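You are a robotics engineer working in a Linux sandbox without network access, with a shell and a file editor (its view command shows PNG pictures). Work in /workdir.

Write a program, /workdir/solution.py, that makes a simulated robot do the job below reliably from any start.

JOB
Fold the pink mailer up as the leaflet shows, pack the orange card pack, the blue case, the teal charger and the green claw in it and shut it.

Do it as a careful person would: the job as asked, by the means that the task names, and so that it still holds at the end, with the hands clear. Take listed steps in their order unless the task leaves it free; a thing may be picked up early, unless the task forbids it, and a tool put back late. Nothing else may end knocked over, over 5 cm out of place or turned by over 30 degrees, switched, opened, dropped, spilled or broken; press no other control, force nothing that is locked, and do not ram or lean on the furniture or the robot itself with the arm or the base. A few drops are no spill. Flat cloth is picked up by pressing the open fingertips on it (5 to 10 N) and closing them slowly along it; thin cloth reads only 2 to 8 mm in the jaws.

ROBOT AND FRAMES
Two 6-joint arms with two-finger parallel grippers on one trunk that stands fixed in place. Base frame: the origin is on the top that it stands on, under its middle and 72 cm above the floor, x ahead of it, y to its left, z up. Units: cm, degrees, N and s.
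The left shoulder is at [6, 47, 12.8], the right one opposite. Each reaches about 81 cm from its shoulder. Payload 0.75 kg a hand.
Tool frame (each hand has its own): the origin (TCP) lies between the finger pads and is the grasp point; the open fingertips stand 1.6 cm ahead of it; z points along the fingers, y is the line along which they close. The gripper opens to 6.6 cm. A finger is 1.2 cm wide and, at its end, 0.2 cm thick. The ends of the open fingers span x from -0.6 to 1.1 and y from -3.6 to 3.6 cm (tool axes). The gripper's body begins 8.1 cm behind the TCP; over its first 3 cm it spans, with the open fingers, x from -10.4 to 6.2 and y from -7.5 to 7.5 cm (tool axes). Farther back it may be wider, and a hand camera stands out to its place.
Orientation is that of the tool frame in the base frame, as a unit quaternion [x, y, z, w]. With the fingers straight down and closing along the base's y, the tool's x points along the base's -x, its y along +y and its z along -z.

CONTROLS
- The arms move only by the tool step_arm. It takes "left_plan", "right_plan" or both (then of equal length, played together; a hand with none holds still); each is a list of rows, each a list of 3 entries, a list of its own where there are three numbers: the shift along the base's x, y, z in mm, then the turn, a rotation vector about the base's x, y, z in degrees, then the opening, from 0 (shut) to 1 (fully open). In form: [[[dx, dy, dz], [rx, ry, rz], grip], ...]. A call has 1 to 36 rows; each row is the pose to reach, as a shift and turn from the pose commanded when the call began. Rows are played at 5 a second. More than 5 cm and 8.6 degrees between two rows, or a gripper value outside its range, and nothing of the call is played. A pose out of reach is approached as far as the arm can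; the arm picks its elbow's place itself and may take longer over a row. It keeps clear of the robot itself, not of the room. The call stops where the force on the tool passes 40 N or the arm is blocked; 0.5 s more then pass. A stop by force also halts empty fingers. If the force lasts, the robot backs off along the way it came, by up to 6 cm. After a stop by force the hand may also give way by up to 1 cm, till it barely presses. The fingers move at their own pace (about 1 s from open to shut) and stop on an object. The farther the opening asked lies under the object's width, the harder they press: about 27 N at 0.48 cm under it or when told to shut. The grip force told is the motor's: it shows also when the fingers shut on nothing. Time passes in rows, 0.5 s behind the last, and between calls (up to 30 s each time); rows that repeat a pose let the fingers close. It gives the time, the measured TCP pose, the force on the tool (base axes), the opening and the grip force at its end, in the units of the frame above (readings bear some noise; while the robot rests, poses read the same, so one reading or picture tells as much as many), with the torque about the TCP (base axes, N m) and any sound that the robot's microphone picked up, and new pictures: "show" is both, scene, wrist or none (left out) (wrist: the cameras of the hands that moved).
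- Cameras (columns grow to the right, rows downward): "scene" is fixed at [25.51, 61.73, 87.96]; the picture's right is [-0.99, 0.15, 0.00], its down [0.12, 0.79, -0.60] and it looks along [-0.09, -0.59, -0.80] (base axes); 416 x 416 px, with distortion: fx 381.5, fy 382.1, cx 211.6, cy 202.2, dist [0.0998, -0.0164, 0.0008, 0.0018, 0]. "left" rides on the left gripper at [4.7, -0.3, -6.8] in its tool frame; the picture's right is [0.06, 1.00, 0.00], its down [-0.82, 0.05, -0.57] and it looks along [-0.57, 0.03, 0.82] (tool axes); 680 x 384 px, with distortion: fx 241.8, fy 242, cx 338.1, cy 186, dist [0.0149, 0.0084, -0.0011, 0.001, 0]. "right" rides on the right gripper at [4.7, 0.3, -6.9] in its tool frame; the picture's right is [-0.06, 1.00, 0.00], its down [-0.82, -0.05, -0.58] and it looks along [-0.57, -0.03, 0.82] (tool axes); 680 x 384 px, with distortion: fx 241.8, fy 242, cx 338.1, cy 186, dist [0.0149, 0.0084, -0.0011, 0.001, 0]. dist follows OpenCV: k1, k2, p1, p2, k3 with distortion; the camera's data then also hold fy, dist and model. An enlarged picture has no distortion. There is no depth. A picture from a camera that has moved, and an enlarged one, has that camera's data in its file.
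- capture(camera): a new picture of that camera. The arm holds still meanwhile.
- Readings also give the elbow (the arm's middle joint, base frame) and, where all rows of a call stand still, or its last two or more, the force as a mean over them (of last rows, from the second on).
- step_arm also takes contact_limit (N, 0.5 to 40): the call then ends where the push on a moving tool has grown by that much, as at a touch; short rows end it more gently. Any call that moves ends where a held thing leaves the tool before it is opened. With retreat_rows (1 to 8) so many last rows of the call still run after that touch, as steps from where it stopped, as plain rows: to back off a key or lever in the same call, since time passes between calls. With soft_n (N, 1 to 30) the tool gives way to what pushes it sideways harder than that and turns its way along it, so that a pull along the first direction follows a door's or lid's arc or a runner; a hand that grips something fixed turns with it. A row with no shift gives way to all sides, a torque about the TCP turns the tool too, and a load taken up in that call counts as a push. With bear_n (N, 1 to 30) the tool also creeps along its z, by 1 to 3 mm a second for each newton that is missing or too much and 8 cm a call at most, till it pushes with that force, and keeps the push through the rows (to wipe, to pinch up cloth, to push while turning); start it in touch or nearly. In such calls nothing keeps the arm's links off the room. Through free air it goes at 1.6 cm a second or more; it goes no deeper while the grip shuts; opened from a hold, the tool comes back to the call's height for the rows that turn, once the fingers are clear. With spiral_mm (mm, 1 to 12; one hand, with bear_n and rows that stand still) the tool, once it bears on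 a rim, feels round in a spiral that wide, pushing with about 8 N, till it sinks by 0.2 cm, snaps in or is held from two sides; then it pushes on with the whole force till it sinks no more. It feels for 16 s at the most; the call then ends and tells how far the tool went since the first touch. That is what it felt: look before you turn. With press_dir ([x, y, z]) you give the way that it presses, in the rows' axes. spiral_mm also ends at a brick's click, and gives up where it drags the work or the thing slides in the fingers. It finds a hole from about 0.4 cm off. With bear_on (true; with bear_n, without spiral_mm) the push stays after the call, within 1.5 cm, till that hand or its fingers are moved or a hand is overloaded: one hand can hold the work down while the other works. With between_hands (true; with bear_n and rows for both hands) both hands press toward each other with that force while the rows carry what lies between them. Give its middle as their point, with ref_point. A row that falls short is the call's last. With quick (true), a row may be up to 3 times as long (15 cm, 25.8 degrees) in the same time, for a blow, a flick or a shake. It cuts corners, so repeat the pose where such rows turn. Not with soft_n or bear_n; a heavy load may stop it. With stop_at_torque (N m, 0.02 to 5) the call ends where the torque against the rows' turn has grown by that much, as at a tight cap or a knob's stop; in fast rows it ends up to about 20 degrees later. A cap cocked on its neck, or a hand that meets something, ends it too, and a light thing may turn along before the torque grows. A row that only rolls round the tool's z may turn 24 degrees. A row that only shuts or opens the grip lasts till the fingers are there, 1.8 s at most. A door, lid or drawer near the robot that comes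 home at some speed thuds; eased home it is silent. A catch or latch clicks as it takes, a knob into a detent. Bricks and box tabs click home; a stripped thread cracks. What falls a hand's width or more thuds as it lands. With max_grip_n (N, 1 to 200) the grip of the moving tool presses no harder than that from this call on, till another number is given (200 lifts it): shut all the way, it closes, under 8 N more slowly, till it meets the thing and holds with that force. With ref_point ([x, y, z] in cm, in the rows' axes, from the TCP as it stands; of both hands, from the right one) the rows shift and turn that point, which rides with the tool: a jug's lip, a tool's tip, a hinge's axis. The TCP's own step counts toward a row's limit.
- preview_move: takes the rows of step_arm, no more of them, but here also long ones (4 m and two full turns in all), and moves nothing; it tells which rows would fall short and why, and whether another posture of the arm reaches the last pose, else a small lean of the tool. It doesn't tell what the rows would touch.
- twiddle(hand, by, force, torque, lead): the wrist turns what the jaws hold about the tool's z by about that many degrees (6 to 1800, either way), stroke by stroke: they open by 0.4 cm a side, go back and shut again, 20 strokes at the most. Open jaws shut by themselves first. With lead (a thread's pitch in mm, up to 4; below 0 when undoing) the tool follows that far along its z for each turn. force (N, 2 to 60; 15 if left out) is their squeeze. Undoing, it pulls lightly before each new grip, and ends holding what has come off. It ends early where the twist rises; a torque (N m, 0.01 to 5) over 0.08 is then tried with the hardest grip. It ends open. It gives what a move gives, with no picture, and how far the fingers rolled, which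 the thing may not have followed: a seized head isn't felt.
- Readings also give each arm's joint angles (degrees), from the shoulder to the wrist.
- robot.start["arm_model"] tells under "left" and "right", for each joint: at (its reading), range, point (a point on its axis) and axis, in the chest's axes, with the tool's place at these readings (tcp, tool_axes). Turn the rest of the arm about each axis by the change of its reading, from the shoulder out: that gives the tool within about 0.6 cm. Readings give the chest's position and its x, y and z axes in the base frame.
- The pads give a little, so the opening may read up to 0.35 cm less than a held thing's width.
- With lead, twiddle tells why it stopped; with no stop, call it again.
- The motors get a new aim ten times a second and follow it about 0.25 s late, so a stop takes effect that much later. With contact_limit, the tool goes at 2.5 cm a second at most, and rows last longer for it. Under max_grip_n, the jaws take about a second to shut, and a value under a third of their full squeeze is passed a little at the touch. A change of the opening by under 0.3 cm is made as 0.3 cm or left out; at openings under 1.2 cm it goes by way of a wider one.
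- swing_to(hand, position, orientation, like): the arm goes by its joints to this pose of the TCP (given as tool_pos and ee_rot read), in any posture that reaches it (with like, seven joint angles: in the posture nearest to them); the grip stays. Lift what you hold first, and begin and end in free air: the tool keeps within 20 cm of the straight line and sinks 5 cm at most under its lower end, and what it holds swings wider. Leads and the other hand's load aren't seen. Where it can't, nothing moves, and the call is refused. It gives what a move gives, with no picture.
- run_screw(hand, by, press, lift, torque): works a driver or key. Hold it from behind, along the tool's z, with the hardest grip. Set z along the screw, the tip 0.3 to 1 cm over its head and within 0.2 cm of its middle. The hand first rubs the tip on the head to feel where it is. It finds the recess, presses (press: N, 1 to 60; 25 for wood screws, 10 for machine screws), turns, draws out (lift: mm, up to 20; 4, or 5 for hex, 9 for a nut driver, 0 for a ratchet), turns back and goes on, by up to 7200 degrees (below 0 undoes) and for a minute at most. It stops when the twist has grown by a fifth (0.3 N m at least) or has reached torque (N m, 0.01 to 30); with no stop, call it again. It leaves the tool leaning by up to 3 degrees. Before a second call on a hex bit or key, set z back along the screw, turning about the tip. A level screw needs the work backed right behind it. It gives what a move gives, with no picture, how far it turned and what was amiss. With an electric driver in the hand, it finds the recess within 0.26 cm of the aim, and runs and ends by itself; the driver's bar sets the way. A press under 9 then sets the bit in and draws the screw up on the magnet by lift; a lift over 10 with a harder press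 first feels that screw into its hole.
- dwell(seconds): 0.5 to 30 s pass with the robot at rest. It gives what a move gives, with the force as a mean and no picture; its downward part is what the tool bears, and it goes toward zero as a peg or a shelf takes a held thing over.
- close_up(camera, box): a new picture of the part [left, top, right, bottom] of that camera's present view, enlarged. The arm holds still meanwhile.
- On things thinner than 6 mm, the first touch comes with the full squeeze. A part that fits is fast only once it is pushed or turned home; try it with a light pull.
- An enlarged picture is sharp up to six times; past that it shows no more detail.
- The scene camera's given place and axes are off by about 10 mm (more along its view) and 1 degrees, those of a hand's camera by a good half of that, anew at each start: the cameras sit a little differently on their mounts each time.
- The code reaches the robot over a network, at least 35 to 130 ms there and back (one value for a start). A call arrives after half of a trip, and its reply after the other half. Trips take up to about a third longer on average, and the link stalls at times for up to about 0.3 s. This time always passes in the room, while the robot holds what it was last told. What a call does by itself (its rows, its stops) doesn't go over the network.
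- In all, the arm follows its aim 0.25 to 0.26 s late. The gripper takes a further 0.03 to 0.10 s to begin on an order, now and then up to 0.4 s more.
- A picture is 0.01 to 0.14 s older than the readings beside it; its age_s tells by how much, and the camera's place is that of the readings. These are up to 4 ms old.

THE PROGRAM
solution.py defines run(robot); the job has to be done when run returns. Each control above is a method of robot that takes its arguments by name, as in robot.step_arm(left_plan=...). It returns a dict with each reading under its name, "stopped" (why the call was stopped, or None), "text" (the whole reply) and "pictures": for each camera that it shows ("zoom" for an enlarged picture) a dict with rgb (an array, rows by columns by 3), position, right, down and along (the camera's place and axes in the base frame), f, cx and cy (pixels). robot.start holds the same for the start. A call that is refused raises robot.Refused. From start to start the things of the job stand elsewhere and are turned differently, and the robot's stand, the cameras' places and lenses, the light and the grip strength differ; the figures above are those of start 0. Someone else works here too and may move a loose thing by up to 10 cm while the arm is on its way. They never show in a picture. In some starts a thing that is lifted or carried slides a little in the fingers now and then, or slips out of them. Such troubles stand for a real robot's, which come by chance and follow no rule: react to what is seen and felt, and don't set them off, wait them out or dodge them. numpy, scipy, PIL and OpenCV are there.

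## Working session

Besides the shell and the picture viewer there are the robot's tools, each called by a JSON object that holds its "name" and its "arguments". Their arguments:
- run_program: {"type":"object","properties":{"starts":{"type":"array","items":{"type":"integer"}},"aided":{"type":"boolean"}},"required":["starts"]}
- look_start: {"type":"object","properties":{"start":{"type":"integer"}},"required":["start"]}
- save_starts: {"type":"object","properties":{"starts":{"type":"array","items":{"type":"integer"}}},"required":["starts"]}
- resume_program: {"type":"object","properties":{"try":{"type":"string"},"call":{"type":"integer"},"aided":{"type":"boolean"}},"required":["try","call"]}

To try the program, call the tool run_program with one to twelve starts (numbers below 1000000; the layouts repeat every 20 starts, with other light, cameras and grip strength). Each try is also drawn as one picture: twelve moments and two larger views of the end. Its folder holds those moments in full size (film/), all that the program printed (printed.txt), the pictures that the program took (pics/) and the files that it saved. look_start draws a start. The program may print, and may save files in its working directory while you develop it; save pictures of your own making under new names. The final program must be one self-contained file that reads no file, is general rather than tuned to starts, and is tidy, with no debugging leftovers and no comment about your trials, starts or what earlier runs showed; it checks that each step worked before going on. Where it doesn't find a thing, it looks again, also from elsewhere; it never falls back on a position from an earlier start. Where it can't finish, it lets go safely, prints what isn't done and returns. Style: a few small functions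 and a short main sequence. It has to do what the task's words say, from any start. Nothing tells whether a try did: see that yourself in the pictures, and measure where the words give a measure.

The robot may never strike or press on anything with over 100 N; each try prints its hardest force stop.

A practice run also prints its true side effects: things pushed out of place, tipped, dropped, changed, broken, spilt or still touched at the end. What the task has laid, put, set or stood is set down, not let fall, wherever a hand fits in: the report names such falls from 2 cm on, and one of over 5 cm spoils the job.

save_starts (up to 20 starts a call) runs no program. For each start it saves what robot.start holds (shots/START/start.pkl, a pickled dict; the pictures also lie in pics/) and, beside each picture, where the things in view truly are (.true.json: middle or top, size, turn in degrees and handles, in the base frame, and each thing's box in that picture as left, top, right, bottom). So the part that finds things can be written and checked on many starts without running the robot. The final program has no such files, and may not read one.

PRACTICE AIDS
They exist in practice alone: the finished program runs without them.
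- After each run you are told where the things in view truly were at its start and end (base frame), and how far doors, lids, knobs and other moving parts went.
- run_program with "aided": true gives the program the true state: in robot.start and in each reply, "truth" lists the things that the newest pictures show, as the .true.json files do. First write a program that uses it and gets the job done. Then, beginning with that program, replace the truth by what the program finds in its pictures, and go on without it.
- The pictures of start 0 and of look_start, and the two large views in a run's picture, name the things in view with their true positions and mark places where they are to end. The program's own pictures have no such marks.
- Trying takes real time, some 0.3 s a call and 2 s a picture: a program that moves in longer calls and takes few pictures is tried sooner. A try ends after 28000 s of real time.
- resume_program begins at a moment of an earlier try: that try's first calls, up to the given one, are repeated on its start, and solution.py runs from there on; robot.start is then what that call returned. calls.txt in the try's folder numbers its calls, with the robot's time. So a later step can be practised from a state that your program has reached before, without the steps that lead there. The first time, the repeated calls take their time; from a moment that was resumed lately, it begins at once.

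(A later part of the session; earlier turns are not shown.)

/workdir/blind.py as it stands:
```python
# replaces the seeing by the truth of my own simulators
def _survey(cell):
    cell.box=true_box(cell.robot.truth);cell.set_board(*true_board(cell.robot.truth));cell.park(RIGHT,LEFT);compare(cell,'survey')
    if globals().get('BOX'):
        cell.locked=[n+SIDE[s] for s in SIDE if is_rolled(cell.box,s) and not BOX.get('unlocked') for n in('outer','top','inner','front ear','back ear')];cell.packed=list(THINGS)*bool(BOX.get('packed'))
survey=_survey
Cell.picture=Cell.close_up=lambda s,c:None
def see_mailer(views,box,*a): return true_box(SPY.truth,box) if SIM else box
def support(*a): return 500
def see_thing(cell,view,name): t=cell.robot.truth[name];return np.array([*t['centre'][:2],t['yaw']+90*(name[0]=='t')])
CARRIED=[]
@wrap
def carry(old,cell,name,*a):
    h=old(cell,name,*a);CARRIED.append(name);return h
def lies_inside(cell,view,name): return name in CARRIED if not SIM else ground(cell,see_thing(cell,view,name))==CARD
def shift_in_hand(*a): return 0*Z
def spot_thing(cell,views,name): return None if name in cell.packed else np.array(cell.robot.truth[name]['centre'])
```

{"name": "run_program", "arguments": {"starts": [204,205,206,207,208,209,210,211,239,240,242,243]}}

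```text
start 204: the program ran to its end; ended at 1025 s after 419 calls; force stops 0; side effects: none; picture: runs/058_start204/film.png
truly, at the start (base frame, cm): pink mailer middle [17.2, -26.0, 0.2], turned 48.0 degrees; orange card pack middle [31.8, 14.1, 1.6], turned 49.0 degrees; pink mailer inside top [16.9, -25.8, 0.3], turned 48.0 degrees; blue case middle [38.2, 8.3, 1.6], turned 39.0 degrees; teal charger middle [48.5, -2.2, 1.7], turned 125.0 degrees; green claw middle [42.8, 2.5, 2.4], turned 53.0 degrees; small work board middle [40.0, 6.0, 0.3], turned 45.0 degrees; pink mailer right front ear middle [33.5, -22.5, 0.2], turned to -0.0 degrees (shut 90.0, open 0.0); pink mailer right outer wall middle [26.6, -15.6, 0.2], turned to 0.0 degrees (shut 90.0, open 0.0); pink mailer right wall top middle [29.0, -13.1, 0.2], turned to 0.0 degrees (shut 90.0, open 0.0); pink mailer right inner wall middle [31.3, -10.5, 0.2], turned to 0.0 degrees (shut 90.0, open 0.0); pink mailer front wall middle [24.5, -32.6, 0.2], turned to 0.0 degrees (shut 90.0, open 0.0); pink mailer right back ear middle [19.1, -9.5, 0.2], turned to 0.0 degrees (shut 90.0, open 0.0); pink mailer right lid wing middle [10.8, -3.9, 0.2], turned to 0.0 degrees (shut 90.0, open 0.0); pink mailer back wall middle [10.0, -19.4, 0.2], turned to -0.0 degrees (shut 90.0, open 0.0); pink mailer left front ear middle [15.4, -42.5, 0.2], turned to -0.0 degrees (shut 90.0, open 0.0)
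truly, at the end (base frame, cm): pink mailer middle [7.7, -15.9, 0.2], turned -126.0 degrees; orange card pack middle [31.8, 14.1, 1.6], turned 49.0 degrees; pink mailer inside top [8.0, -16.2, 0.3], turned -126.0 degrees; blue case middle [38.2, 8.3, 1.6], turned 39.0 degrees; teal charger middle [48.5, -2.2, 1.7], turned 125.0 degrees; green claw middle [42.8, 2.5, 2.4], turned 53.0 degrees; pink mailer tuck flap middle [28.2, -30.6, 12.1], turned to 0.1 degrees (shut 90.0, open 0.0); pink mailer right lid wing middle [14.9, -36.0, 7.2], turned to -0.4 degrees (shut 90.0, open 0.0); pink mailer lid middle [21.8, -26.1, 7.1], turned to -0.6 degrees (shut 90.0, open 0.0); pink mailer left lid wing middle [29.0, -16.4, 7.2], turned to 0.2 degrees (shut 90.0, open 0.0); pink mailer right back ear middle [7.7, -28.8, 4.3], turned to 90.2 degrees (shut 90.0, open 0.0); pink mailer back wall middle [15.2, -21.4, 1.9], turned to 33.2 degrees (shut 90.0, open 0.0); pink mailer left back ear middle [19.9, -11.8, 4.3], turned to 90.0 degrees (shut 90.0, open 0.0)
truly, parts that move: pink mailer right front ear turns from 90 (shut) to 0 (open) degrees: -0 at the start, -26.9 to 151.7 on the way, 76.8 at the end; pink mailer right outer wall turns from 90 (shut) to 0 (open) degrees: 0 at the start, -0.1 to 0.8 on the way, 0.6 at the end; pink mailer right wall top turns from 90 (shut) to 0 (open) degrees: 0 at the start, -0.3 to 0 on the way, -0.1 at the end; pink mailer right inner wall turns from 90 (shut) to 0 (open) degrees: 0 at the start, 0 to 0.3 on the way, 0 at the end; pink mailer front wall turns from 90 (shut) to 0 (open) degrees: 0 at the start, 0 to 146.1 on the way, 86.9 at the end; pink mailer right back ear turns from 90 (shut) to 0 (open) degrees: 0 at the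 start, 0 to 152.4 on the way, 90.2 at the end; pink mailer right lid wing turns from 90 (shut) to 0 (open) degrees: 0 at the start, -0.4 to 0.3 on the way, -0.4 at the end; pink mailer back wall turns from 90 (shut) to 0 (open) degrees: -0 at the start, -0.1 to 85 on the way, 33.2 at the end
locking a side: no place on the table suits this step
locking a side: no place on the table suits this step
locking a side: no place on the table suits this step
locking a side: no place on the table suits this step
locking a side: no place on the table suits this step
locking a side: no place on the table suits this step
locking a side: no place on the table suits this step
locking a side: no place on the table suits this step
Stopped: locking a side did not work. Not done: fold the mailer, pack the orange card pack, pack the blue case, pack the teal charger, pack the green claw, shut the mailer.

start 205: the program ran to its end; ended at 2194 s after 849 calls; force stops 1, the hardest at 40 N; side effects: none; picture: runs/058_start205/film.png
truly, at the start (base frame, cm): pink mailer middle [17.8, -19.4, 0.2], turned 64.0 degrees; orange card pack middle [32.4, 13.5, 1.6], turned 47.0 degrees; pink mailer inside top [17.5, -19.2, 0.3], turned 64.0 degrees; blue case middle [38.6, 7.4, 1.6], turned 37.0 degrees; teal charger middle [48.5, -3.4, 1.7], turned 123.0 degrees; green claw middle [42.9, 1.5, 2.4], turned 51.0 degrees; small work board middle [40.2, 5.1, 0.3], turned 43.0 degrees; pink mailer right inner wall middle [26.8, -0.5, 0.2], turned to 0.0 degrees (shut 90.0, open 0.0); pink mailer right wall top middle [25.4, -3.6, 0.2], turned to 0.0 degrees (shut 90.0, open 0.0); pink mailer front wall middle [26.7, -23.6, 0.2], turned to 0.0 degrees (shut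 90.0, open 0.0); pink mailer right front ear middle [32.4, -11.4, 0.2], turned to -0.0 degrees (shut 90.0, open 0.0); pink mailer right outer wall middle [23.9, -6.8, 0.2], turned to 0.0 degrees (shut 90.0, open 0.0); pink mailer right back ear middle [14.9, -3.1, 0.2], turned to 0.0 degrees (shut 90.0, open 0.0); pink mailer left front ear middle [20.8, -35.7, 0.2], turned to -0.0 degrees (shut 90.0, open 0.0); pink mailer left outer wall middle [11.8, -32.0, 0.2], turned to 0.0 degrees (shut 90.0, open 0.0); pink mailer back wall middle [9.0, -15.2, 0.2], turned to -0.0 degrees (shut 90.0, open 0.0)
truly, at the end (base frame, cm): pink mailer middle [30.0, -21.3, 0.2], turned 41.0 degrees; pink mailer inside top [29.7, -21.0, 0.3], turned 41.0 degrees; pink mailer left wall top middle [22.0, -28.2, 6.5], turned to 89.3 degrees (shut 90.0, open 0.0); pink mailer front wall middle [34.3, -26.4, 3.3], turned to 89.2 degrees (shut 90.0, open 0.0); pink mailer left lid wing middle [22.7, -27.7, 3.9], turned to 90.5 degrees (shut 90.0, open 0.0); pink mailer tuck flap middle [34.1, -26.2, 3.2], turned to 88.8 degrees (shut 90.0, open 0.0); pink mailer left outer wall middle [21.7, -28.4, 3.3], turned to 89.6 degrees (shut 90.0, open 0.0); pink mailer left inner wall middle [22.3, -27.9, 3.4], turned to 90.1 degrees (shut 90.0, open 0.0); pink mailer lid middle [30.0, -21.3, 6.2], turned to 90.8 degrees (shut 90.0, open 0.0); pink mailer right wall top middle [38.0, -14.5, 6.5], turned to 90.3 degrees (shut 90.0, open 0.0); pink mailer back wall middle [25.7, -16.3, 3.3], turned to 91.2 degrees (shut 90.0, open 0.0); pink mailer right lid wing middle [37.3, -15.1, 3.9], turned to 92.8 degrees (shut 90.0, open 0.0); pink mailer right inner wall middle [37.7, -14.7, 3.3],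 turned to 89.0 degrees (shut 90.0, open 0.0); pink mailer right outer wall middle [38.2, -14.2, 3.3], turned to 89.6 degrees (shut 90.0, open 0.0)
truly, parts that move: pink mailer right inner wall turns from 90 (shut) to 0 (open) degrees: 0 at the start, 0 to 110 on the way, 89 at the end; pink mailer right wall top turns from 90 (shut) to 0 (open) degrees: 0 at the start, -0.3 to 98.8 on the way, 90.3 at the end; pink mailer front wall turns from 90 (shut) to 0 (open) degrees: 0 at the start, 0 to 148.7 on the way, 89.2 at the end; pink mailer right front ear turns from 90 (shut) to 0 (open) degrees: -0 at the start, -52 to 157.8 on the way, 89.6 at the end; pink mailer right outer wall turns from 90 (shut) to 0 (open) degrees: 0 at the start, 0 to 90 on the way, 89.6 at the end; pink mailer right back ear turns from 90 (shut) to 0 (open) degrees: 0 at the start, 0 to 152 on the way, 89.6 at the end; pink mailer left front ear turns from 90 (shut) to 0 (open) degrees: -0 at the start, -34.9 to 150.8 on the way, 89.6 at the end; pink mailer left outer wall turns from 90 (shut) to 0 (open) degrees: 0 at the start, 0 to 90.4 on the way, 89.6 at the end
folding the back ear-: stopped in row 8 (right hand): the force on the tool passed its limit at 40 N (the readings are from after the stop); the commanded pose is now the measured one

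start 206: the program ran to its end; ended at 1979 s after 764 calls; force stops 1, the hardest at 46 N; side effects: none; picture: runs/058_start206/film.png
truly, at the start (base frame, cm): pink mailer middle [20.0, -19.4, 0.2], turned 7.0 degrees; orange card pack middle [35.4, 17.7, 1.6], turned 49.0 degrees; pink mailer inside top [20.0, -19.0, 0.3], turned 7.0 degrees; blue case middle [41.7, 11.8, 1.6], turned 39.0 degrees; teal charger middle [52.0, 1.3, 1.7], turned 125.0 degrees; green claw middle [46.3, 6.0, 2.4], turned 53.0 degrees; pink mailer right wall top middle [37.4, -17.2, 0.2], turned to 0.0 degrees (shut 90.0, open 0.0); pink mailer right outer wall middle [33.9, -17.7, 0.2], turned to 0.0 degrees (shut 90.0, open 0.0); pink mailer right inner wall middle [40.8, -16.8, 0.2], turned to 0.0 degrees (shut 90.0, open 0.0); pink mailer right lid wing middle [29.6, 1.6, 0.2], turned to 0.0 degrees (shut 90.0, open 0.0); pink mailer right front ear middle [34.6, -27.3, 0.2], turned to -0.0 degrees (shut 90.0, open 0.0); small work board middle [43.5, 9.5, 0.3], turned 45.0 degrees; pink mailer right back ear middle [32.2, -8.1, 0.2], turned to 0.0 degrees (shut 90.0, open 0.0); pink mailer tuck flap middle [16.5, 9.2, 0.2], turned to -0.0 degrees (shut 90.0, open 0.0); pink mailer front wall middle [21.2, -29.1, 0.2], turned to 0.0 degrees (shut 90.0, open 0.0); pink mailer lid middle [17.7, -0.1, 0.2], turned to 0.0 degrees (shut 90.0, open 0.0)
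truly, at the end (base frame, cm): pink mailer inside top [32.2, -13.2, 0.3], turned 51.0 degrees; pink mailer left wall top middle [25.9, -21.7, 6.5], turned to 89.1 degrees (shut 90.0, open 0.0); pink mailer left outer wall middle [25.7, -22.0, 3.3], turned to 89.6 degrees (shut 90.0, open 0.0); pink mailer left lid wing middle [26.5, -21.1, 3.9], turned to 90.6 degrees (shut 90.0, open 0.0); pink mailer left inner wall middle [26.1, -21.4, 3.4], turned to 90.2 degrees (shut 90.0, open 0.0); pink mailer front wall middle [37.7, -17.7, 3.3], turned to 89.2 degrees (shut 90.0, open 0.0); pink mailer tuck flap middle [37.5, -17.5, 3.2], turned to 88.8 degrees (shut 90.0, open 0.0); pink mailer lid middle [32.4, -13.5, 6.2], turned to 90.8 degrees (shut 90.0, open 0.0); pink mailer back wall middle [27.3, -9.4, 3.3], turned to 91.2 degrees (shut 90.0, open 0.0)
truly, parts that move: pink mailer right wall top turns from 90 (shut) to 0 (open) degrees: 0 at the start, -0.3 to 98.8 on the way, 88.6 at the end; pink mailer right outer wall turns from 90 (shut) to 0 (open) degrees: 0 at the start, 0 to 90.4 on the way, 89.6 at the end; pink mailer right inner wall turns from 90 (shut) to 0 (open) degrees: 0 at the start, 0 to 106.5 on the way, 90.7 at the end; pink mailer right lid wing turns from 90 (shut) to 0 (open) degrees: 0 at the start, 0 to 156.5 on the way, 92.2 at the end; pink mailer right front ear turns from 90 (shut) to 0 (open) degrees: -0 at the start, -33.2 to 151.4 on the way, 89.6 at the end; pink mailer right back ear turns from 90 (shut) to 0 (open) degrees: 0 at the start, 0 to 152.1 on the way, 89.6 at the end; pink mailer tuck flap turns from 90 (shut) to 0 (open) degrees: -0 at the start, -0.3 to 114.6 on the way, 88.8 at the end; pink mailer front wall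 turns from 90 (shut) to 0 (open) degrees: 0 at the start, 0 to 148.3 on the way, 89.2 at the end
folding the front: stopped in row 5 (right hand): the force on the tool passed its limit at 46 N (the readings are from after the stop); the commanded pose is now the measured one

start 207: the program ran to its end; ended at 1941 s after 787 calls; force stops 0; side effects: none; picture: runs/058_start207/film.png
truly, at the start (base frame, cm): pink mailer middle [23.7, -21.4, 0.2], turned 74.0 degrees; orange card pack middle [35.1, 16.3, 1.6], turned 52.0 degrees; pink mailer inside top [23.3, -21.3, 0.3], turned 74.0 degrees; blue case middle [41.8, 10.8, 1.6], turned 42.0 degrees; teal charger middle [52.6, 0.8, 1.7], turned 128.0 degrees; green claw middle [46.6, 5.2, 2.4], turned 56.0 degrees; small work board middle [43.6, 8.6, 0.3], turned 48.0 degrees; pink mailer right inner wall middle [29.6, -1.3, 0.2], turned to 0.0 degrees (shut 90.0, open 0.0); pink mailer right wall top middle [28.6, -4.6, 0.2], turned to 0.0 degrees (shut 90.0, open 0.0); pink mailer right outer wall middle [27.7, -7.9, 0.2], turned to 0.0 degrees (shut 90.0, open 0.0); pink mailer right front ear middle [36.8, -11.2, 0.2], turned to -0.0 degrees (shut 90.0, open 0.0); pink mailer front wall middle [33.1, -24.1, 0.2], turned to 0.0 degrees (shut 90.0, open 0.0); pink mailer right back ear middle [18.2, -5.7, 0.2], turned to 0.0 degrees (shut 90.0, open 0.0); pink mailer back wall middle [14.3, -18.6, 0.2], turned to -0.0 degrees (shut 90.0, open 0.0); pink mailer left front ear middle [29.2, -37.0, 0.2], turned to -0.0 degrees (shut 90.0, open 0.0); pink mailer left outer wall middle [19.8, -34.8, 0.2], turned to 0.0 degrees (shut 90.0, open 0.0)
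truly, at the end (base frame, cm): pink mailer middle [33.4, -14.7, 0.2], turned 52.0 degrees; pink mailer left wall top middle [26.9, -23.0, 6.5], turned to 86.0 degrees (shut 90.0, open 0.0); pink mailer left outer wall middle [26.7, -23.2, 3.3], turned to 89.6 degrees (shut 90.0, open 0.0); pink mailer left lid wing middle [27.5, -22.2, 3.9], turned to 93.0 degrees (shut 90.0, open 0.0); pink mailer left inner wall middle [27.1, -22.7, 3.4], turned to 93.3 degrees (shut 90.0, open 0.0); pink mailer front wall middle [38.7, -18.8, 3.3], turned to 89.2 degrees (shut 90.0, open 0.0); pink mailer tuck flap middle [38.4, -18.6, 3.2], turned to 88.8 degrees (shut 90.0, open 0.0); pink mailer lid middle [33.4, -14.6, 6.2], turned to 90.8 degrees (shut 90.0, open 0.0); pink mailer back wall middle [28.2, -10.6, 3.3], turned to 91.2 degrees (shut 90.0, open 0.0)
truly, parts that move: pink mailer right inner wall turns from 90 (shut) to 0 (open) degrees: 0 at the start, 0 to 110.7 on the way, 89.1 at the end; pink mailer right wall top turns from 90 (shut) to 0 (open) degrees: 0 at the start, 0 to 93.6 on the way, 90.2 at the end; pink mailer right outer wall turns from 90 (shut) to 0 (open) degrees: 0 at the start, 0 to 90 on the way, 89.6 at the end; pink mailer right front ear turns from 90 (shut) to 0 (open) degrees: -0 at the start, -27.9 to 152.4 on the way, 89.6 at the end; pink mailer front wall turns from 90 (shut) to 0 (open) degrees: 0 at the start, 0 to 146.8 on the way, 89.2 at the end; pink mailer right back ear turns from 90 (shut) to 0 (open) degrees: 0 at the start, 0 to 151.1 on the way, 89.6 at the end; pink mailer back wall turns from 90 (shut) to 0 (open) degrees: -0 at the start, -0 to 91.2 on the way, 91.2 at the end; pink mailer left front ear turns from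 90 (shut) to 0 (open) degrees: -0 at the start, -27.9 to 156.3 on the way, 89.6 at the end

start 208: the program ran to its end; ended at 1686 s after 690 calls; force stops 0; side effects: none; picture: runs/058_start208/film.png
truly, at the start (base frame, cm): pink mailer middle [22.7, -2.4, 0.2], turned 111.0 degrees; orange card pack middle [7.5, 32.5, 1.6], turned 94.0 degrees; pink mailer inside top [22.3, -2.6, 0.3], turned 111.0 degrees; blue case middle [16.1, 32.9, 1.6], turned 84.0 degrees; teal charger middle [30.9, 32.7, 1.7], turned 170.0 degrees; green claw middle [23.5, 32.0, 2.4], turned 98.0 degrees; pink mailer left inner wall middle [30.2, -21.9, 0.2], turned to 0.0 degrees (shut 90.0, open 0.0); small work board middle [19.0, 32.5, 0.3], turned 90.0 degrees; pink mailer left wall top middle [29.0, -18.7, 0.2], turned to 0.0 degrees (shut 90.0, open 0.0); pink mailer left outer wall middle [27.8, -15.5, 0.2], turned to 0.0 degrees (shut 90.0, open 0.0); pink mailer left back ear middle [18.5, -18.5, 0.2], turned to 0.0 degrees (shut 90.0, open 0.0); pink mailer left front ear middle [36.6, -11.5, 0.2], turned to -0.0 degrees (shut 90.0, open 0.0); pink mailer right front ear middle [26.9, 13.6, 0.2], turned to -0.0 degrees (shut 90.0, open 0.0); pink mailer right inner wall middle [15.2, 17.1, 0.2], turned to 0.0 degrees (shut 90.0, open 0.0)
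truly, at the end (base frame, cm): small work board middle [19.0, 32.5, 0.3], turned 90.0 degrees; pink mailer right wall top middle [21.4, 9.4, 6.5], turned to 90.6 degrees (shut 90.0, open 0.0); pink mailer left wall top middle [33.2, -8.0, 6.5], turned to 88.1 degrees (shut 90.0, open 0.0); pink mailer left outer wall middle [33.4, -8.3, 3.3], turned to 89.6 degrees (shut 90.0, open 0.0); pink mailer right outer wall middle [21.2, 9.7, 3.3], turned to 89.6 degrees (shut 90.0, open 0.0); pink mailer right inner wall middle [21.6, 9.1, 3.3], turned to 88.8 degrees (shut 90.0, open 0.0); pink mailer right lid wing middle [21.9, 8.7, 3.9], turned to 91.7 degrees (shut 90.0, open 0.0); pink mailer left inner wall middle [33.0, -7.7, 3.4], turned to 91.3 degrees (shut 90.0, open 0.0)
truly, parts that move: pink mailer left inner wall turns from 90 (shut) to 0 (open) degrees: 0 at the start, -0.1 to 109.1 on the way, 91.3 at the end; pink mailer left wall top turns from 90 (shut) to 0 (open) degrees: 0 at the start, 0 to 98.3 on the way, 88.1 at the end; pink mailer left outer wall turns from 90 (shut) to 0 (open) degrees: 0 at the start, 0 to 90 on the way, 89.6 at the end; pink mailer left back ear turns from 90 (shut) to 0 (open) degrees: 0 at the start, 0 to 152.5 on the way, 89.6 at the end; pink mailer left front ear turns from 90 (shut) to 0 (open) degrees: -0 at the start, -32.9 to 150.6 on the way, 89.6 at the end; pink mailer right front ear turns from 90 (shut) to 0 (open) degrees: -0 at the start, -32.9 to 151.2 on the way, 89.6 at the end; pink mailer right inner wall turns from 90 (shut) to 0 (open) degrees: 0 at the start, 0 to 108.1 on the way, 88.8 at the end; pink mailer left lid wing turns from 90 (shut) to 0 (open) degrees: 0 at the start, 0 to 153.5 on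 the way, 90.7 at the end

start 209: the program ran to its end; ended at 1782 s after 712 calls; force stops 0; side effects: none; picture: runs/058_start209/film.png
truly, at the start (base frame, cm): pink mailer middle [14.2, -24.0, 0.2], turned 58.0 degrees; orange card pack middle [31.8, 14.1, 1.6], turned 49.0 degrees; pink mailer inside top [13.9, -23.8, 0.3], turned 58.0 degrees; blue case middle [38.2, 8.3, 1.6], turned 39.0 degrees; teal charger middle [48.5, -2.2, 1.7], turned 125.0 degrees; green claw middle [42.8, 2.5, 2.4], turned 53.0 degrees; small work board middle [40.0, 6.0, 0.3], turned 45.0 degrees; pink mailer right inner wall middle [25.3, -6.2, 0.2], turned to 0.0 degrees (shut 90.0, open 0.0); pink mailer right wall top middle [23.5, -9.1, 0.2], turned to 0.0 degrees (shut 90.0, open 0.0); pink mailer right outer wall middle [21.6, -12.1, 0.2], turned to 0.0 degrees (shut 90.0, open 0.0); pink mailer right front ear middle [29.6, -17.6, 0.2], turned to -0.0 degrees (shut 90.0, open 0.0); pink mailer right back ear middle [13.2, -7.4, 0.2], turned to 0.0 degrees (shut 90.0, open 0.0); pink mailer front wall middle [22.5, -29.1, 0.2], turned to 0.0 degrees (shut 90.0, open 0.0); pink mailer left front ear middle [15.3, -40.5, 0.2], turned to -0.0 degrees (shut 90.0, open 0.0); pink mailer right lid wing middle [4.0, -3.4, 0.2], turned to 0.0 degrees (shut 90.0, open 0.0); pink mailer left outer wall middle [6.8, -35.9, 0.2], turned to 0.0 degrees (shut 90.0, open 0.0)
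truly, at the end (base frame, cm): pink mailer middle [32.9, -20.2, 0.2], turned 44.0 degrees; pink mailer inside top [32.7, -19.9, 0.3], turned 44.0 degrees; pink mailer left wall top middle [25.4, -27.5, 6.5], turned to 84.2 degrees (shut 90.0, open 0.0); pink mailer left front ear middle [28.0, -30.2, 3.2], turned to 89.6 degrees (shut 90.0, open 0.0); pink mailer left lid wing middle [26.0, -27.0, 3.9], turned to 89.1 degrees (shut 90.0, open 0.0); pink mailer left outer wall middle [25.2, -27.8, 3.3], turned to 89.6 degrees (shut 90.0, open 0.0); pink mailer left inner wall middle [25.7, -27.3, 3.4], turned to 95.1 degrees (shut 90.0, open 0.0); pink mailer front wall middle [37.6, -25.0, 3.3], turned to 89.2 degrees (shut 90.0, open 0.0); pink mailer tuck flap middle [37.4, -24.8, 3.2], turned to 88.8 degrees (shut 90.0, open 0.0); pink mailer lid middle [32.9, -20.2, 6.2], turned to 90.8 degrees (shut 90.0, open 0.0); pink mailer back wall middle [28.4, -15.5, 3.3], turned to 91.2 degrees (shut 90.0, open 0.0); pink mailer right wall top middle [40.5, -12.9, 6.4], turned to 91.0 degrees (shut 90.0, open 0.0); pink mailer right lid wing middle [39.9, -13.5, 3.9], turned to 90.7 degrees (shut 90.0, open 0.0); pink mailer right inner wall middle [40.2, -13.1, 3.3], turned to 88.4 degrees (shut 90.0, open 0.0); pink mailer right outer wall middle [40.7, -12.6, 3.3], turned to 89.6 degrees (shut 90.0, open 0.0)
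truly, parts that move: pink mailer right inner wall turns from 90 (shut) to 0 (open) degrees: 0 at the start, 0 to 108.8 on the way, 88.4 at the end; pink mailer right wall top turns from 90 (shut) to 0 (open) degrees: 0 at the start, -0.3 to 93.7 on the way, 91 at the end; pink mailer right outer wall turns from 90 (shut) to 0 (open) degrees: 0 at the start, 0 to 89.9 on the way, 89.6 at the end; pink mailer right front ear turns from 90 (shut) to 0 (open) degrees: -0 at the start, -27.9 to 152.8 on the way, 89.6 at the end; pink mailer right back ear turns from 90 (shut) to 0 (open) degrees: 0 at the start, 0 to 148.3 on the way, 89.6 at the end; pink mailer front wall turns from 90 (shut) to 0 (open) degrees: 0 at the start, 0 to 147.1 on the way, 89.2 at the end; pink mailer left front ear turns from 90 (shut) to 0 (open) degrees: -0 at the start, -27.9 to 149.5 on the way, 89.6 at the end; pink mailer right lid wing turns from 90 (shut) to 0 (open) degrees: 0 at the start, 0 to 157.5 on the way, 90.7 at the end

start 210: the program ran to its end; ended at 1635 s after 682 calls; force stops 0; side effects: none; picture: runs/058_start210/film.png
truly, at the start (base frame, cm): pink mailer middle [20.0, -2.3, 0.2], turned 107.0 degrees; orange card pack middle [7.5, 32.5, 1.6], turned 94.0 degrees; pink mailer inside top [19.6, -2.4, 0.3], turned 107.0 degrees; blue case middle [16.1, 32.9, 1.6], turned 84.0 degrees; teal charger middle [30.9, 32.7, 1.7], turned 170.0 degrees; green claw middle [23.5, 32.0, 2.4], turned 98.0 degrees; pink mailer left inner wall middle [26.0, -22.3, 0.2], turned to 0.0 degrees (shut 90.0, open 0.0); small work board middle [19.0, 32.5, 0.3], turned 90.0 degrees; pink mailer left wall top middle [25.0, -19.0, 0.2], turned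 to 0.0 degrees (shut 90.0, open 0.0); pink mailer left outer wall middle [24.0, -15.7, 0.2], turned to 0.0 degrees (shut 90.0, open 0.0); pink mailer left front ear middle [33.1, -12.4, 0.2], turned to -0.0 degrees (shut 90.0, open 0.0); pink mailer right front ear middle [25.3, 13.4, 0.2], turned to -0.0 degrees (shut 90.0, open 0.0); pink mailer left back ear middle [14.6, -18.0, 0.2], turned to 0.0 degrees (shut 90.0, open 0.0)
truly, at the end (base frame, cm): pink mailer middle [28.3, 2.9, 0.2], turned 127.0 degrees; small work board middle [19.0, 32.5, 0.3], turned 90.0 degrees; pink mailer right wall top middle [22.0, 11.3, 6.4], turned to 93.0 degrees (shut 90.0, open 0.0); pink mailer right outer wall middle [21.8, 11.6, 3.3], turned to 89.6 degrees (shut 90.0, open 0.0); pink mailer right lid wing middle [22.5, 10.7, 3.9], turned to 90.2 degrees (shut 90.0, open 0.0); pink mailer right inner wall middle [22.2, 11.0, 3.3], turned to 86.4 degrees (shut 90.0, open 0.0)
truly, parts that move: pink mailer left inner wall turns from 90 (shut) to 0 (open) degrees: 0 at the start, 0 to 107.2 on the way, 92.2 at the end; pink mailer left wall top turns from 90 (shut) to 0 (open) degrees: 0 at the start, 0 to 98.4 on the way, 87.2 at the end; pink mailer left outer wall turns from 90 (shut) to 0 (open) degrees: 0 at the start, 0 to 89.9 on the way, 89.6 at the end; pink mailer left front ear turns from 90 (shut) to 0 (open) degrees: -0 at the start, -30.5 to 150.2 on the way, 89.6 at the end; pink mailer right front ear turns from 90 (shut) to 0 (open) degrees: -0 at the start, -30.5 to 152.5 on the way, 89.6 at the end; pink mailer left back ear turns from 90 (shut) to 0 (open) degrees: 0 at the start, 0 to 151.8 on the way, 89.6 at the end; pink mailer right inner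 wall turns from 90 (shut) to 0 (open) degrees: 0 at the start, 0 to 109.4 on the way, 86.4 at the end; pink mailer right wall top turns from 90 (shut) to 0 (open) degrees: 0 at the start, -0.1 to 99.1 on the way, 93 at the end

start 211: the program ran to its end; ended at 1877 s after 755 calls; force stops 1, the hardest at 40 N; side effects: none; picture: runs/058_start211/film.png
truly, at the start (base frame, cm): pink mailer middle [22.4, -18.0, 0.2], turned 71.0 degrees; orange card pack middle [36.2, 16.5, 1.6], turned 49.0 degrees; pink mailer inside top [22.0, -17.8, 0.3], turned 71.0 degrees; blue case middle [42.6, 10.7, 1.6], turned 39.0 degrees; teal charger middle [52.9, 0.2, 1.7], turned 125.0 degrees; green claw middle [47.2, 4.9, 2.4], turned 53.0 degrees; small work board middle [44.4, 8.4, 0.3], turned 45.0 degrees; pink mailer front wall middle [31.6, -21.2, 0.2], turned to 0.0 degrees (shut 90.0, open 0.0); pink mailer right front ear middle [36.0, -8.5, 0.2], turned to -0.0 degrees (shut 90.0, open 0.0); pink mailer right inner wall middle [29.4, 1.8, 0.2], turned to 0.0 degrees (shut 90.0, open 0.0); pink mailer right outer wall middle [27.1, -4.8, 0.2], turned to 0.0 degrees (shut 90.0, open 0.0); pink mailer right wall top middle [28.2, -1.5, 0.2], turned to 0.0 degrees (shut 90.0, open 0.0); pink mailer back wall middle [13.2, -14.7, 0.2], turned to -0.0 degrees (shut 90.0, open 0.0); pink mailer right back ear middle [17.8, -2.0, 0.2], turned to 0.0 degrees (shut 90.0, open 0.0); pink mailer left front ear middle [27.1, -33.9, 0.2], turned to -0.0 degrees (shut 90.0, open 0.0); pink mailer left outer wall middle [17.8, -31.2, 0.2], turned to 0.0 degrees (shut 90.0, open 0.0)
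truly, at the end (base frame, cm): pink mailer middle [31.4, -13.8, 0.2], turned 50.0 degrees; pink mailer inside top [31.1, -13.6, 0.3], turned 50.0 degrees; pink mailer left front ear middle [27.5, -24.3, 3.2], turned to 89.6 degrees (shut 90.0, open 0.0); pink mailer left wall top middle [24.6, -21.9, 6.5], turned to 87.9 degrees (shut 90.0, open 0.0); pink mailer left outer wall middle [24.4, -22.1, 3.3], turned to 89.6 degrees (shut 90.0, open 0.0); pink mailer left lid wing middle [25.3, -21.2, 3.9], turned to 93.3 degrees (shut 90.0, open 0.0); pink mailer left inner wall middle [24.9, -21.6, 3.4], turned to 91.4 degrees (shut 90.0, open 0.0); pink mailer front wall middle [36.5, -18.2, 3.3], turned to 89.2 degrees (shut 90.0, open 0.0); pink mailer tuck flap middle [36.3, -18.0, 3.2], turned to 88.8 degrees (shut 90.0, open 0.0); pink mailer lid middle [31.4, -13.8, 6.2], turned to 90.8 degrees (shut 90.0, open 0.0); pink mailer back wall middle [26.4, -9.6, 3.3], turned to 91.2 degrees (shut 90.0, open 0.0)
truly, parts that move: pink mailer front wall turns from 90 (shut) to 0 (open) degrees: 0 at the start, 0 to 147.1 on the way, 89.2 at the end; pink mailer right front ear turns from 90 (shut) to 0 (open) degrees: -0 at the start, -27.9 to 154.4 on the way, 89.6 at the end; pink mailer right inner wall turns from 90 (shut) to 0 (open) degrees: 0 at the start, 0 to 110.8 on the way, 91.6 at the end; pink mailer right outer wall turns from 90 (shut) to 0 (open) degrees: 0 at the start, 0 to 90.4 on the way, 89.6 at the end; pink mailer right wall top turns from 90 (shut) to 0 (open) degrees: 0 at the start, 0 to 99.1 on the way, 87.8 at the end; pink mailer back wall turns from 90 (shut) to 0 (open) degrees: -0 at the start, -0.1 to 91.2 on the way, 91.2 at the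 end; pink mailer right back ear turns from 90 (shut) to 0 (open) degrees: 0 at the start, 0 to 150.8 on the way, 89.6 at the end; pink mailer left front ear turns from 90 (shut) to 0 (open) degrees: -0 at the start, -27.9 to 151.3 on the way, 89.6 at the end
folding the back ear-: stopped in row 6 (right hand): the force on the tool passed its limit at 40 N (the readings are from after the stop); the commanded pose is now the measured one

start 239: the program ran to its end; ended at 2052 s after 798 calls; force stops 0; side effects: none; picture: runs/058_start239/film.png
truly, at the start (base frame, cm): pink mailer middle [12.6, -27.7, 0.2], turned 59.0 degrees; orange card pack middle [12.7, 21.9, 1.6], turned 50.0 degrees; pink mailer inside top [12.2, -27.5, 0.3], turned 59.0 degrees; blue case middle [19.2, 16.2, 1.6], turned 40.0 degrees; teal charger middle [29.8, 5.9, 1.7], turned 126.0 degrees; green claw middle [24.0, 10.5, 2.4], turned 54.0 degrees; small work board middle [21.0, 13.9, 0.3], turned 46.0 degrees; pink mailer right front ear middle [27.8, -21.1, 0.2], turned to -0.0 degrees (shut 90.0, open 0.0); pink mailer right inner wall middle [23.3, -9.8, 0.2], turned to 0.0 degrees (shut 90.0, open 0.0); pink mailer right wall top middle [21.6, -12.7, 0.2], turned to 0.0 degrees (shut 90.0, open 0.0); pink mailer right outer wall middle [19.8, -15.7, 0.2], turned to 0.0 degrees (shut 90.0, open 0.0); pink mailer front wall middle [21.0, -32.7, 0.2], turned to 0.0 degrees (shut 90.0, open 0.0); pink mailer back wall middle [4.2, -22.7, 0.2], turned to -0.0 degrees (shut 90.0, open 0.0); pink mailer left front ear middle [14.0, -44.2, 0.2], turned to -0.0 degrees (shut 90.0, open 0.0); pink mailer right lid wing middle [2.0, -7.3, 0.2], turned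 to 0.0 degrees (shut 90.0, open 0.0); pink mailer left outer wall middle [5.4, -39.7, 0.2], turned to 0.0 degrees (shut 90.0, open 0.0)
truly, at the end (base frame, cm): pink mailer middle [34.0, -14.5, 0.2], turned 49.0 degrees; pink mailer left front ear middle [30.0, -24.9, 3.2], turned to 89.6 degrees (shut 90.0, open 0.0); pink mailer left wall top middle [27.2, -22.5, 6.4], turned to 91.8 degrees (shut 90.0, open 0.0); pink mailer left outer wall middle [27.0, -22.7, 3.3], turned to 89.6 degrees (shut 90.0, open 0.0); pink mailer left lid wing middle [27.7, -21.9, 3.9], turned to 89.1 degrees (shut 90.0, open 0.0); pink mailer left inner wall middle [27.4, -22.2, 3.3], turned to 87.6 degrees (shut 90.0, open 0.0); pink mailer front wall middle [39.1, -18.9, 3.3], turned to 89.2 degrees (shut 90.0, open 0.0); pink mailer tuck flap middle [38.9, -18.7, 3.2], turned to 88.8 degrees (shut 90.0, open 0.0); pink mailer lid middle [34.0, -14.5, 6.2], turned to 90.8 degrees (shut 90.0, open 0.0); small work board middle [21.0, 13.9, 0.3], turned 46.0 degrees; pink mailer back wall middle [29.0, -10.2, 3.3], turned to 91.2 degrees (shut 90.0, open 0.0)
truly, parts that move: pink mailer right front ear turns from 90 (shut) to 0 (open) degrees: -0 at the start, -27.9 to 153.7 on the way, 89.6 at the end; pink mailer right inner wall turns from 90 (shut) to 0 (open) degrees: 0 at the start, 0 to 110.9 on the way, 90.1 at the end; pink mailer right wall top turns from 90 (shut) to 0 (open) degrees: 0 at the start, -0.2 to 98.2 on the way, 89.2 at the end; pink mailer right outer wall turns from 90 (shut) to 0 (open) degrees: 0 at the start, 0 to 90 on the way, 89.6 at the end; pink mailer front wall turns from 90 (shut) to 0 (open) degrees: 0 at the start, 0 to 147.1 on the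 way, 89.2 at the end; pink mailer back wall turns from 90 (shut) to 0 (open) degrees: -0 at the start, -0 to 91.2 on the way, 91.2 at the end; pink mailer left front ear turns from 90 (shut) to 0 (open) degrees: -0 at the start, -27.9 to 147.4 on the way, 89.6 at the end; pink mailer right lid wing turns from 90 (shut) to 0 (open) degrees: 0 at the start, 0 to 155.6 on the way, 90.6 at the end
folding the wing-: no place on the table suits this step

start 240: the program ran to its end; ended at 1691 s after 699 calls; force stops 0; side effects: none; picture: runs/058_start240/film.png
truly, at the start (base frame, cm): pink mailer middle [19.2, -2.0, 0.2], turned 53.0 degrees; orange card pack middle [7.5, 32.5, 1.6], turned 94.0 degrees; pink mailer inside top [18.9, -1.8, 0.3], turned 53.0 degrees; blue case middle [16.1, 32.9, 1.6], turned 84.0 degrees; teal charger middle [30.9, 32.7, 1.7], turned 170.0 degrees; green claw middle [23.5, 32.0, 2.4], turned 98.0 degrees; small work board middle [19.0, 32.5, 0.3], turned 90.0 degrees; pink mailer left front ear middle [18.7, -18.6, 0.2], turned to -0.0 degrees (shut 90.0, open 0.0); pink mailer right inner wall middle [31.9, 14.6, 0.2], turned to 0.0 degrees (shut 90.0, open 0.0); pink mailer right back ear middle [19.7, 14.5, 0.2], turned to 0.0 degrees (shut 90.0, open 0.0); pink mailer right wall top middle [29.9, 11.9, 0.2], turned to 0.0 degrees (shut 90.0, open 0.0); pink mailer right lid wing middle [11.0, 19.4, 0.2], turned to 0.0 degrees (shut 90.0, open 0.0)
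truly, at the end (base frame, cm): pink mailer middle [29.0, -0.2, 0.2], turned 62.0 degrees; small work board middle [19.0, 32.5, 0.3], turned 90.0 degrees; pink mailer left front ear middle [27.4, -11.2, 3.2], turned to 89.6 degrees (shut 90.0, open 0.0); pink mailer right wall top middle [34.0, 9.1, 6.5], turned to 83.3 degrees (shut 90.0, open 0.0); pink mailer left wall top middle [24.1, -9.5, 6.5], turned to 90.2 degrees (shut 90.0, open 0.0); pink mailer right outer wall middle [34.1, 9.4, 3.3], turned to 89.6 degrees (shut 90.0, open 0.0); pink mailer left outer wall middle [23.9, -9.8, 3.3], turned to 89.6 degrees (shut 90.0, open 0.0); pink mailer right inner wall middle [33.8, 8.8, 3.4], turned to 96.0 degrees (shut 90.0, open 0.0); pink mailer right lid wing middle [33.6, 8.3, 3.9], turned to 90.7 degrees (shut 90.0, open 0.0); pink mailer left inner wall middle [24.3, -9.1, 3.3], turned to 89.1 degrees (shut 90.0, open 0.0); pink mailer left lid wing middle [24.5, -8.8, 3.9], turned to 89.7 degrees (shut 90.0, open 0.0)
truly, parts that move: pink mailer left front ear turns from 90 (shut) to 0 (open) degrees: -0 at the start, -28.3 to 152.6 on the way, 89.6 at the end; pink mailer right inner wall turns from 90 (shut) to 0 (open) degrees: 0 at the start, 0 to 111.2 on the way, 96 at the end; pink mailer right back ear turns from 90 (shut) to 0 (open) degrees: 0 at the start, 0 to 153.1 on the way, 89.6 at the end; pink mailer right wall top turns from 90 (shut) to 0 (open) degrees: 0 at the start, 0 to 99.4 on the way, 83.3 at the end; pink mailer right lid wing turns from 90 (shut) to 0 (open) degrees: 0 at the start, 0 to 155.1 on the way, 90.7 at the end; pink mailer back wall turns from 90 (shut) to 0 (open) degrees: -0 at the start, -0.1 to 91.2 on the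 way, 91.2 at the end; pink mailer right outer wall turns from 90 (shut) to 0 (open) degrees: 0 at the start, 0 to 90.4 on the way, 89.6 at the end; pink mailer lid turns from 90 (shut) to 0 (open) degrees: 0 at the start, -1.2 to 90.8 on the way, 90.8 at the end

start 242: the program ran to its end; ended at 1786 s after 725 calls; force stops 0; side effects: none; picture: runs/058_start242/film.png
truly, at the start (base frame, cm): pink mailer middle [18.8, -7.7, 0.2], turned 117.0 degrees; orange card pack middle [2.5, 27.5, 1.6], turned 94.0 degrees; pink mailer inside top [18.4, -7.9, 0.3], turned 117.0 degrees; blue case middle [11.1, 27.9, 1.6], turned 84.0 degrees; teal charger middle [25.9, 27.7, 1.7], turned 170.0 degrees; green claw middle [18.5, 27.0, 2.4], turned 98.0 degrees; pink mailer left inner wall middle [28.2, -26.4, 0.2], turned to 0.0 degrees (shut 90.0, open 0.0); pink mailer left wall top middle [26.7, -23.3, 0.2], turned to 0.0 degrees (shut 90.0, open 0.0); small work board middle [14.0, 27.5, 0.3], turned 90.0 degrees; pink mailer left outer wall middle [25.1, -20.2, 0.2], turned to 0.0 degrees (shut 90.0, open 0.0); pink mailer left front ear middle [33.5, -15.4, 0.2], turned to -0.0 degrees (shut 90.0, open 0.0); pink mailer left back ear middle [16.2, -24.1, 0.2], turned to 0.0 degrees (shut 90.0, open 0.0); pink mailer left lid wing middle [6.7, -27.4, 0.2], turned to 0.0 degrees (shut 90.0, open 0.0); pink mailer right front ear middle [21.3, 8.7, 0.2], turned to -0.0 degrees (shut 90.0, open 0.0)
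truly, at the end (base frame, cm): pink mailer middle [13.9, -17.7, 0.2], turned -46.0 degrees; pink mailer right wall top middle [21.3, -25.2, 6.5], turned to 83.6 degrees (shut 90.0, open 0.0); pink mailer right outer wall middle [21.5, -25.4, 3.3], turned to 89.6 degrees (shut 90.0, open 0.0); pink mailer right inner wall middle [21.0, -24.9, 3.4], turned to 95.7 degrees (shut 90.0, open 0.0); pink mailer right lid wing middle [20.7, -24.6, 3.9], turned to 90.8 degrees (shut 90.0, open 0.0); small work board middle [14.0, 27.5, 0.3], turned 90.0 degrees; pink mailer lid middle [14.0, -17.6, 6.2], turned to 91.3 degrees (shut 90.0, open 0.0); pink mailer front wall middle [9.2, -22.3, 3.3], turned to 89.3 degrees (shut 90.0, open 0.0); pink mailer back wall middle [18.7, -13.0, 3.3], turned to 90.7 degrees (shut 90.0, open 0.0)
truly, parts that move: pink mailer left inner wall turns from 90 (shut) to 0 (open) degrees: 0 at the start, 0 to 108.6 on the way, 92.8 at the end; pink mailer left wall top turns from 90 (shut) to 0 (open) degrees: 0 at the start, 0 to 98.7 on the way, 86.5 at the end; pink mailer left outer wall turns from 90 (shut) to 0 (open) degrees: 0 at the start, 0 to 90 on the way, 89.6 at the end; pink mailer left front ear turns from 90 (shut) to 0 (open) degrees: -0 at the start, -27.9 to 149.7 on the way, 89.6 at the end; pink mailer left back ear turns from 90 (shut) to 0 (open) degrees: 0 at the start, 0 to 151.5 on the way, 89.6 at the end; pink mailer left lid wing turns from 90 (shut) to 0 (open) degrees: 0 at the start, 0 to 153.6 on the way, 90.7 at the end; pink mailer right front ear turns from 90 (shut) to 0 (open) degrees: -0 at the start, -27.9 to 156.4 on the way, 89.6 at the end; pink mailer front wall turns from 90 (shut) to 0 (open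) degrees: 0 at the start, 0 to 147 on the way, 89.3 at the end

start 243: the program ran to its end; ended at 1811 s after 726 calls; force stops 1, the hardest at 40 N; side effects: none; picture: runs/058_start243/film.png
truly, at the start (base frame, cm): pink mailer middle [18.5, -7.8, 0.2], turned 113.0 degrees; orange card pack middle [2.5, 27.5, 1.6], turned 94.0 degrees; pink mailer inside top [18.2, -7.9, 0.3], turned 113.0 degrees; blue case middle [11.1, 27.9, 1.6], turned 84.0 degrees; teal charger middle [25.9, 27.7, 1.7], turned 170.0 degrees; green claw middle [18.5, 27.0, 2.4], turned 98.0 degrees; pink mailer left inner wall middle [26.7, -27.0, 0.2], turned to 0.0 degrees (shut 90.0, open 0.0); pink mailer left outer wall middle [24.0, -20.6, 0.2], turned to 0.0 degrees (shut 90.0, open 0.0); pink mailer left front ear middle [32.7, -16.4, 0.2], turned to -0.0 degrees (shut 90.0, open 0.0); small work board middle [14.0, 27.5, 0.3], turned 90.0 degrees; pink mailer left back ear middle [14.9, -24.0, 0.2], turned to 0.0 degrees (shut 90.0, open 0.0); pink mailer left lid wing middle [5.2, -26.5, 0.2], turned to 0.0 degrees (shut 90.0, open 0.0)
truly, at the end (base frame, cm): pink mailer middle [22.6, -21.0, 0.2], turned -3.0 degrees; pink mailer front wall middle [22.2, -27.7, 3.3], turned to 89.3 degrees (shut 90.0, open 0.0); pink mailer tuck flap middle [22.3, -27.4, 3.2], turned to 88.7 degrees (shut 90.0, open 0.0); pink mailer right front ear middle [32.9, -25.2, 3.2], turned to 89.6 degrees (shut 90.0, open 0.0); pink mailer right wall top middle [33.1, -21.6, 6.5], turned to 85.5 degrees (shut 90.0, open 0.0); pink mailer right lid wing middle [32.2, -21.6, 3.9], turned to 91.7 degrees (shut 90.0, open 0.0); pink mailer lid middle [22.6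, -21.0, 6.2], turned to 90.9 degrees (shut 90.0, open 0.0); pink mailer right inner wall middle [32.7, -21.5, 3.4], turned to 93.8 degrees (shut 90.0, open 0.0); pink mailer right outer wall middle [33.4, -21.6, 3.3], turned to 89.6 degrees (shut 90.0, open 0.0); small work board middle [14.0, 27.5, 0.3], turned 90.0 degrees; pink mailer left wall top middle [12.1, -20.4, 6.5], turned to 88.2 degrees (shut 90.0, open 0.0); pink mailer left lid wing middle [12.9, -20.5, 3.9], turned to 89.1 degrees (shut 90.0, open 0.0); pink mailer left inner wall middle [12.5, -20.5, 3.4], turned to 91.1 degrees (shut 90.0, open 0.0); pink mailer left outer wall middle [11.8, -20.4, 3.3], turned to 89.6 degrees (shut 90.0, open 0.0); pink mailer back wall middle [23.0, -14.4, 3.3], turned to 91.1 degrees (shut 90.0, open 0.0)
truly, parts that move: pink mailer left inner wall turns from 90 (shut) to 0 (open) degrees: 0 at the start, 0 to 110.5 on the way, 91.1 at the end; pink mailer left outer wall turns from 90 (shut) to 0 (open) degrees: 0 at the start, 0 to 90 on the way, 89.6 at the end; pink mailer left front ear turns from 90 (shut) to 0 (open) degrees: -0 at the start, -27 to 149.6 on the way, 89.6 at the end; pink mailer left back ear turns from 90 (shut) to 0 (open) degrees: 0 at the start, 0 to 153 on the way, 89.6 at the end; pink mailer left lid wing turns from 90 (shut) to 0 (open) degrees: 0 at the start, 0 to 150.2 on the way, 89.1 at the end; pink mailer left wall top turns from 90 (shut) to 0 (open) degrees: 0 at the start, 0 to 98.6 on the way, 88.2 at the end; pink mailer front wall turns from 90 (shut) to 0 (open) degrees: 0 at the start, 0 to 146.2 on the way, 89.3 at the end; pink mailer right front ear turns from 90 (shut) to 0 (open) degrees: -0 at the start,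 -27 to 152.1 on the way, 89.6 at the end
folding the front: stopped in row 30 (right hand): the force on the tool passed its limit at 40 N (the readings are from after the stop); the commanded pose is now the measured one
```

```bash
cd /workdir && cat fake.py | head -60; cat dbg.py | head -40
```

```text
"""python3 fake.py starts: the whole program on a robot that just goes where it is told"""
exec(open('/workdir/lib.py').read());exec(open('/workdir/blind.py').read())
import os
SIM=False;STATE='';UNTIL=os.environ.get('UNTIL')
def FAKE(cell,path):
    n=[n for n in THINGS if n not in cell.packed][0];cell.robot.truth[n].update(centre=list(path[3].tip),yaw=bearing_of(path[3].R[:,1])+90*(n[0]!='t'))
class Fake:
    class Refused(Exception): pass
    def __init__(s,start):
        s.start=pickle.load(open(f'/workdir/shots/{start%20}/start.pkl','rb'))
        s.start['truth']=[t for c in('scene','left','right') for t in json.load(open(f'/workdir/shots/{start%20}/pics/000_{c}.true.json'))['things']]
        s.cmd={h:(np.array(s.start[h+'_tool_pos']),Rotation.from_quat(s.start[h+'_ee_rot']).as_matrix()) for h in HANDS};s.grip={h:1 for h in HANDS};s.t=0
    def reply(s,heard=None):
        r=dict(stopped=None,clock=s.t,text='',heard=heard)
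        for h in HANDS: r.update({h+'_tool_pos':s.cmd[h][0],h+'_ee_rot':Rotation.from_matrix(s.cmd[h][1]).as_quat(),h+'_finger_gap':max(.3,s.grip[h]*OPEN),h+'_grasp_force':20*(s.grip[h]<.7),h+'_joint angles':[0]*7,h+'_wrist_force':[0,0,0]})
        return r
    def step_arm(s,**kw):
        for h in HANDS:
            if h+'_plan' in kw: p,r,s.grip[h]=kw[h+'_plan'][-1];s.cmd[h]=s.cmd[h][0]+np.array(p)/10,turn(r)@s.cmd[h][1];n=len(kw[h+'_plan'])
        s.t+=.6+.2*n;return s.reply('click, click' if kw.get('max_grip_n')==8 else None)
    def swing_to(s,hand,position,orientation,like): s.cmd[hand]=np.array(position),Rotation.from_quat(orientation).as_matrix();return s.reply()
if __name__=='__main__':
  for st in sys.argv[1:]:
    os.makedirs(f'/workdir/sim/f{st}',exist_ok=True);os.chdir(f'/workdir/sim/f{st}');t=time.time();r=Fake(int(st));run(r);o=''
    for l in SPY.notes:
        w=l.split()[1:]
        if w[0]=='==': o+=' '+short(' '.join(w[1:-1]).split(' the ')[-1])+':'
        if w[0]=='slide': o+='[%s]'%' '.join(w[1:])
        if w[0]=='way' and float(w[2])<.5: o+='~'+w[2]
        if w[0]=='put': o+='{%s}'%' '.join(w[1:])
        if w[0]=='plan': o+=w[2]+w[1][:3]
        if w[0]=='!!': o+='<'+' '.join(w[1:]).split(': ')[-1][:22]+'>'
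        if w[0]=='survey': o+='(%s)'%' '.join(w[1:4])
    _print(st,o,'| %d calls %.0f s, cpu %.0f'%(SPY.n,r.t,time.time()-t),flush=True)
exec(open('/workdir/fake.py').read().split("if __name__")[0])
def restore(st,n):
    marks=pickle.load(open(f'/workdir/sim/f{st}/marks.pkl','rb'));k=max((int(k) for k in marks if int(k)<=n));s=pickle.loads(marks[str(k)])
    spy=Spy(Fake(st),s['n']);spy.state=s;spy.notes=[];spy.op='';globals()['SPY']=spy
    return Cell(spy)
def why(cell,way):
    holds=[bearing_down(hold, 5) for hold in holding_front(cell.box, (-3, 3), cell.box['front'] + 3)]
    _print(way[:6].round(1))
    for hand in HANDS:
        R = turn(way[:, 2:] * Z)
        tips = np.array([R @ hold[-1].tip for hold in holds]) + way * [1, 1, 0]
        q = joints_for(hand, tips, np.array([R @ hold[-1].R for hold in holds]))
        balls = arm_balls(hand, q, 0)
        local = np.concatenate([(balls[..., :3] - way[:, None] * [1, 1, 0]) @ R, balls[..., 3:]], -1)[:, :, 8:]
        a=leeway(q)[:,:3].min(1);b=distance(balls, cell.furniture).min(-1)[:,:3].min(1);c=distance(local, raised(shaped(cell.box))).min(-1)[:,:3].min(1)
        _print(hand,tips[0,0],'\n',a.round(),'\n',b.round(1),'\n',c.round(1))
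def map_of(cell,extra=(),out='/workdir/v/a.png'):
    im=np.full((500,700,3),255,'u1');P=lambda p:(int(350-p[1]*5),int(370-p[0]*5))
    g=table_grid((-26,-70),(74,70),.4)
    for p in g[abs(cell.inland(g))<.2]: cv2.circle(im,P(p),0,(0,0,0))
    for b in np.vstack([cell.furniture[cell.furniture[:,2]<9],*BASES.values()]): cv2.circle(im,P(b),int(b[3]*5),(120,120,120),1)
    for bx,c in zip([cell.box,*extra],[(200,0,200),(0,160,0),(200,0,0),(0,0,200)]):
        for b in box_balls(bx): cv2.circle(im,P(b),1+int(b[2]>1),c,-1)
    cv2.imwrite(out,im)
def explain(cell,work):
    global arms_room
    old=arms_room;seen=[]
    def spy(cell,place,worker,*a):
        r=list(old(cell,place,worker,*a));seen.append((min(r),worker[0],place.round(),np.round(r,1)));return r
    arms_room=spy
    try: p=choose(cell,work,.4);_print('plan',p.cost,p.way[-1])
    except Failed as f: _print(f)
    arms_room=old;_print(len(seen))
    for s in sorted(seen,key=lambda s:-s[0])[:6]: _print(*s[1:])
def real(r,n):
    marks=pickle.load(open(rundir(r)+'/marks.pkl','rb'));s=pickle.loads(marks[str(max(int(k) for k in marks if int(k)<=n))])
    spy=Spy(Fake(int(r.split('.')[1])),s['n']);spy.state=s;spy.notes=[];spy.op='';globals()['SPY']=spy
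    return Cell(spy)
def qs(cell,hand,path,place): return np.degrees([joints_for(hand,*at_place(place,p)[:2]) for p in path])
def breakdown(cell,work,n=8):
```

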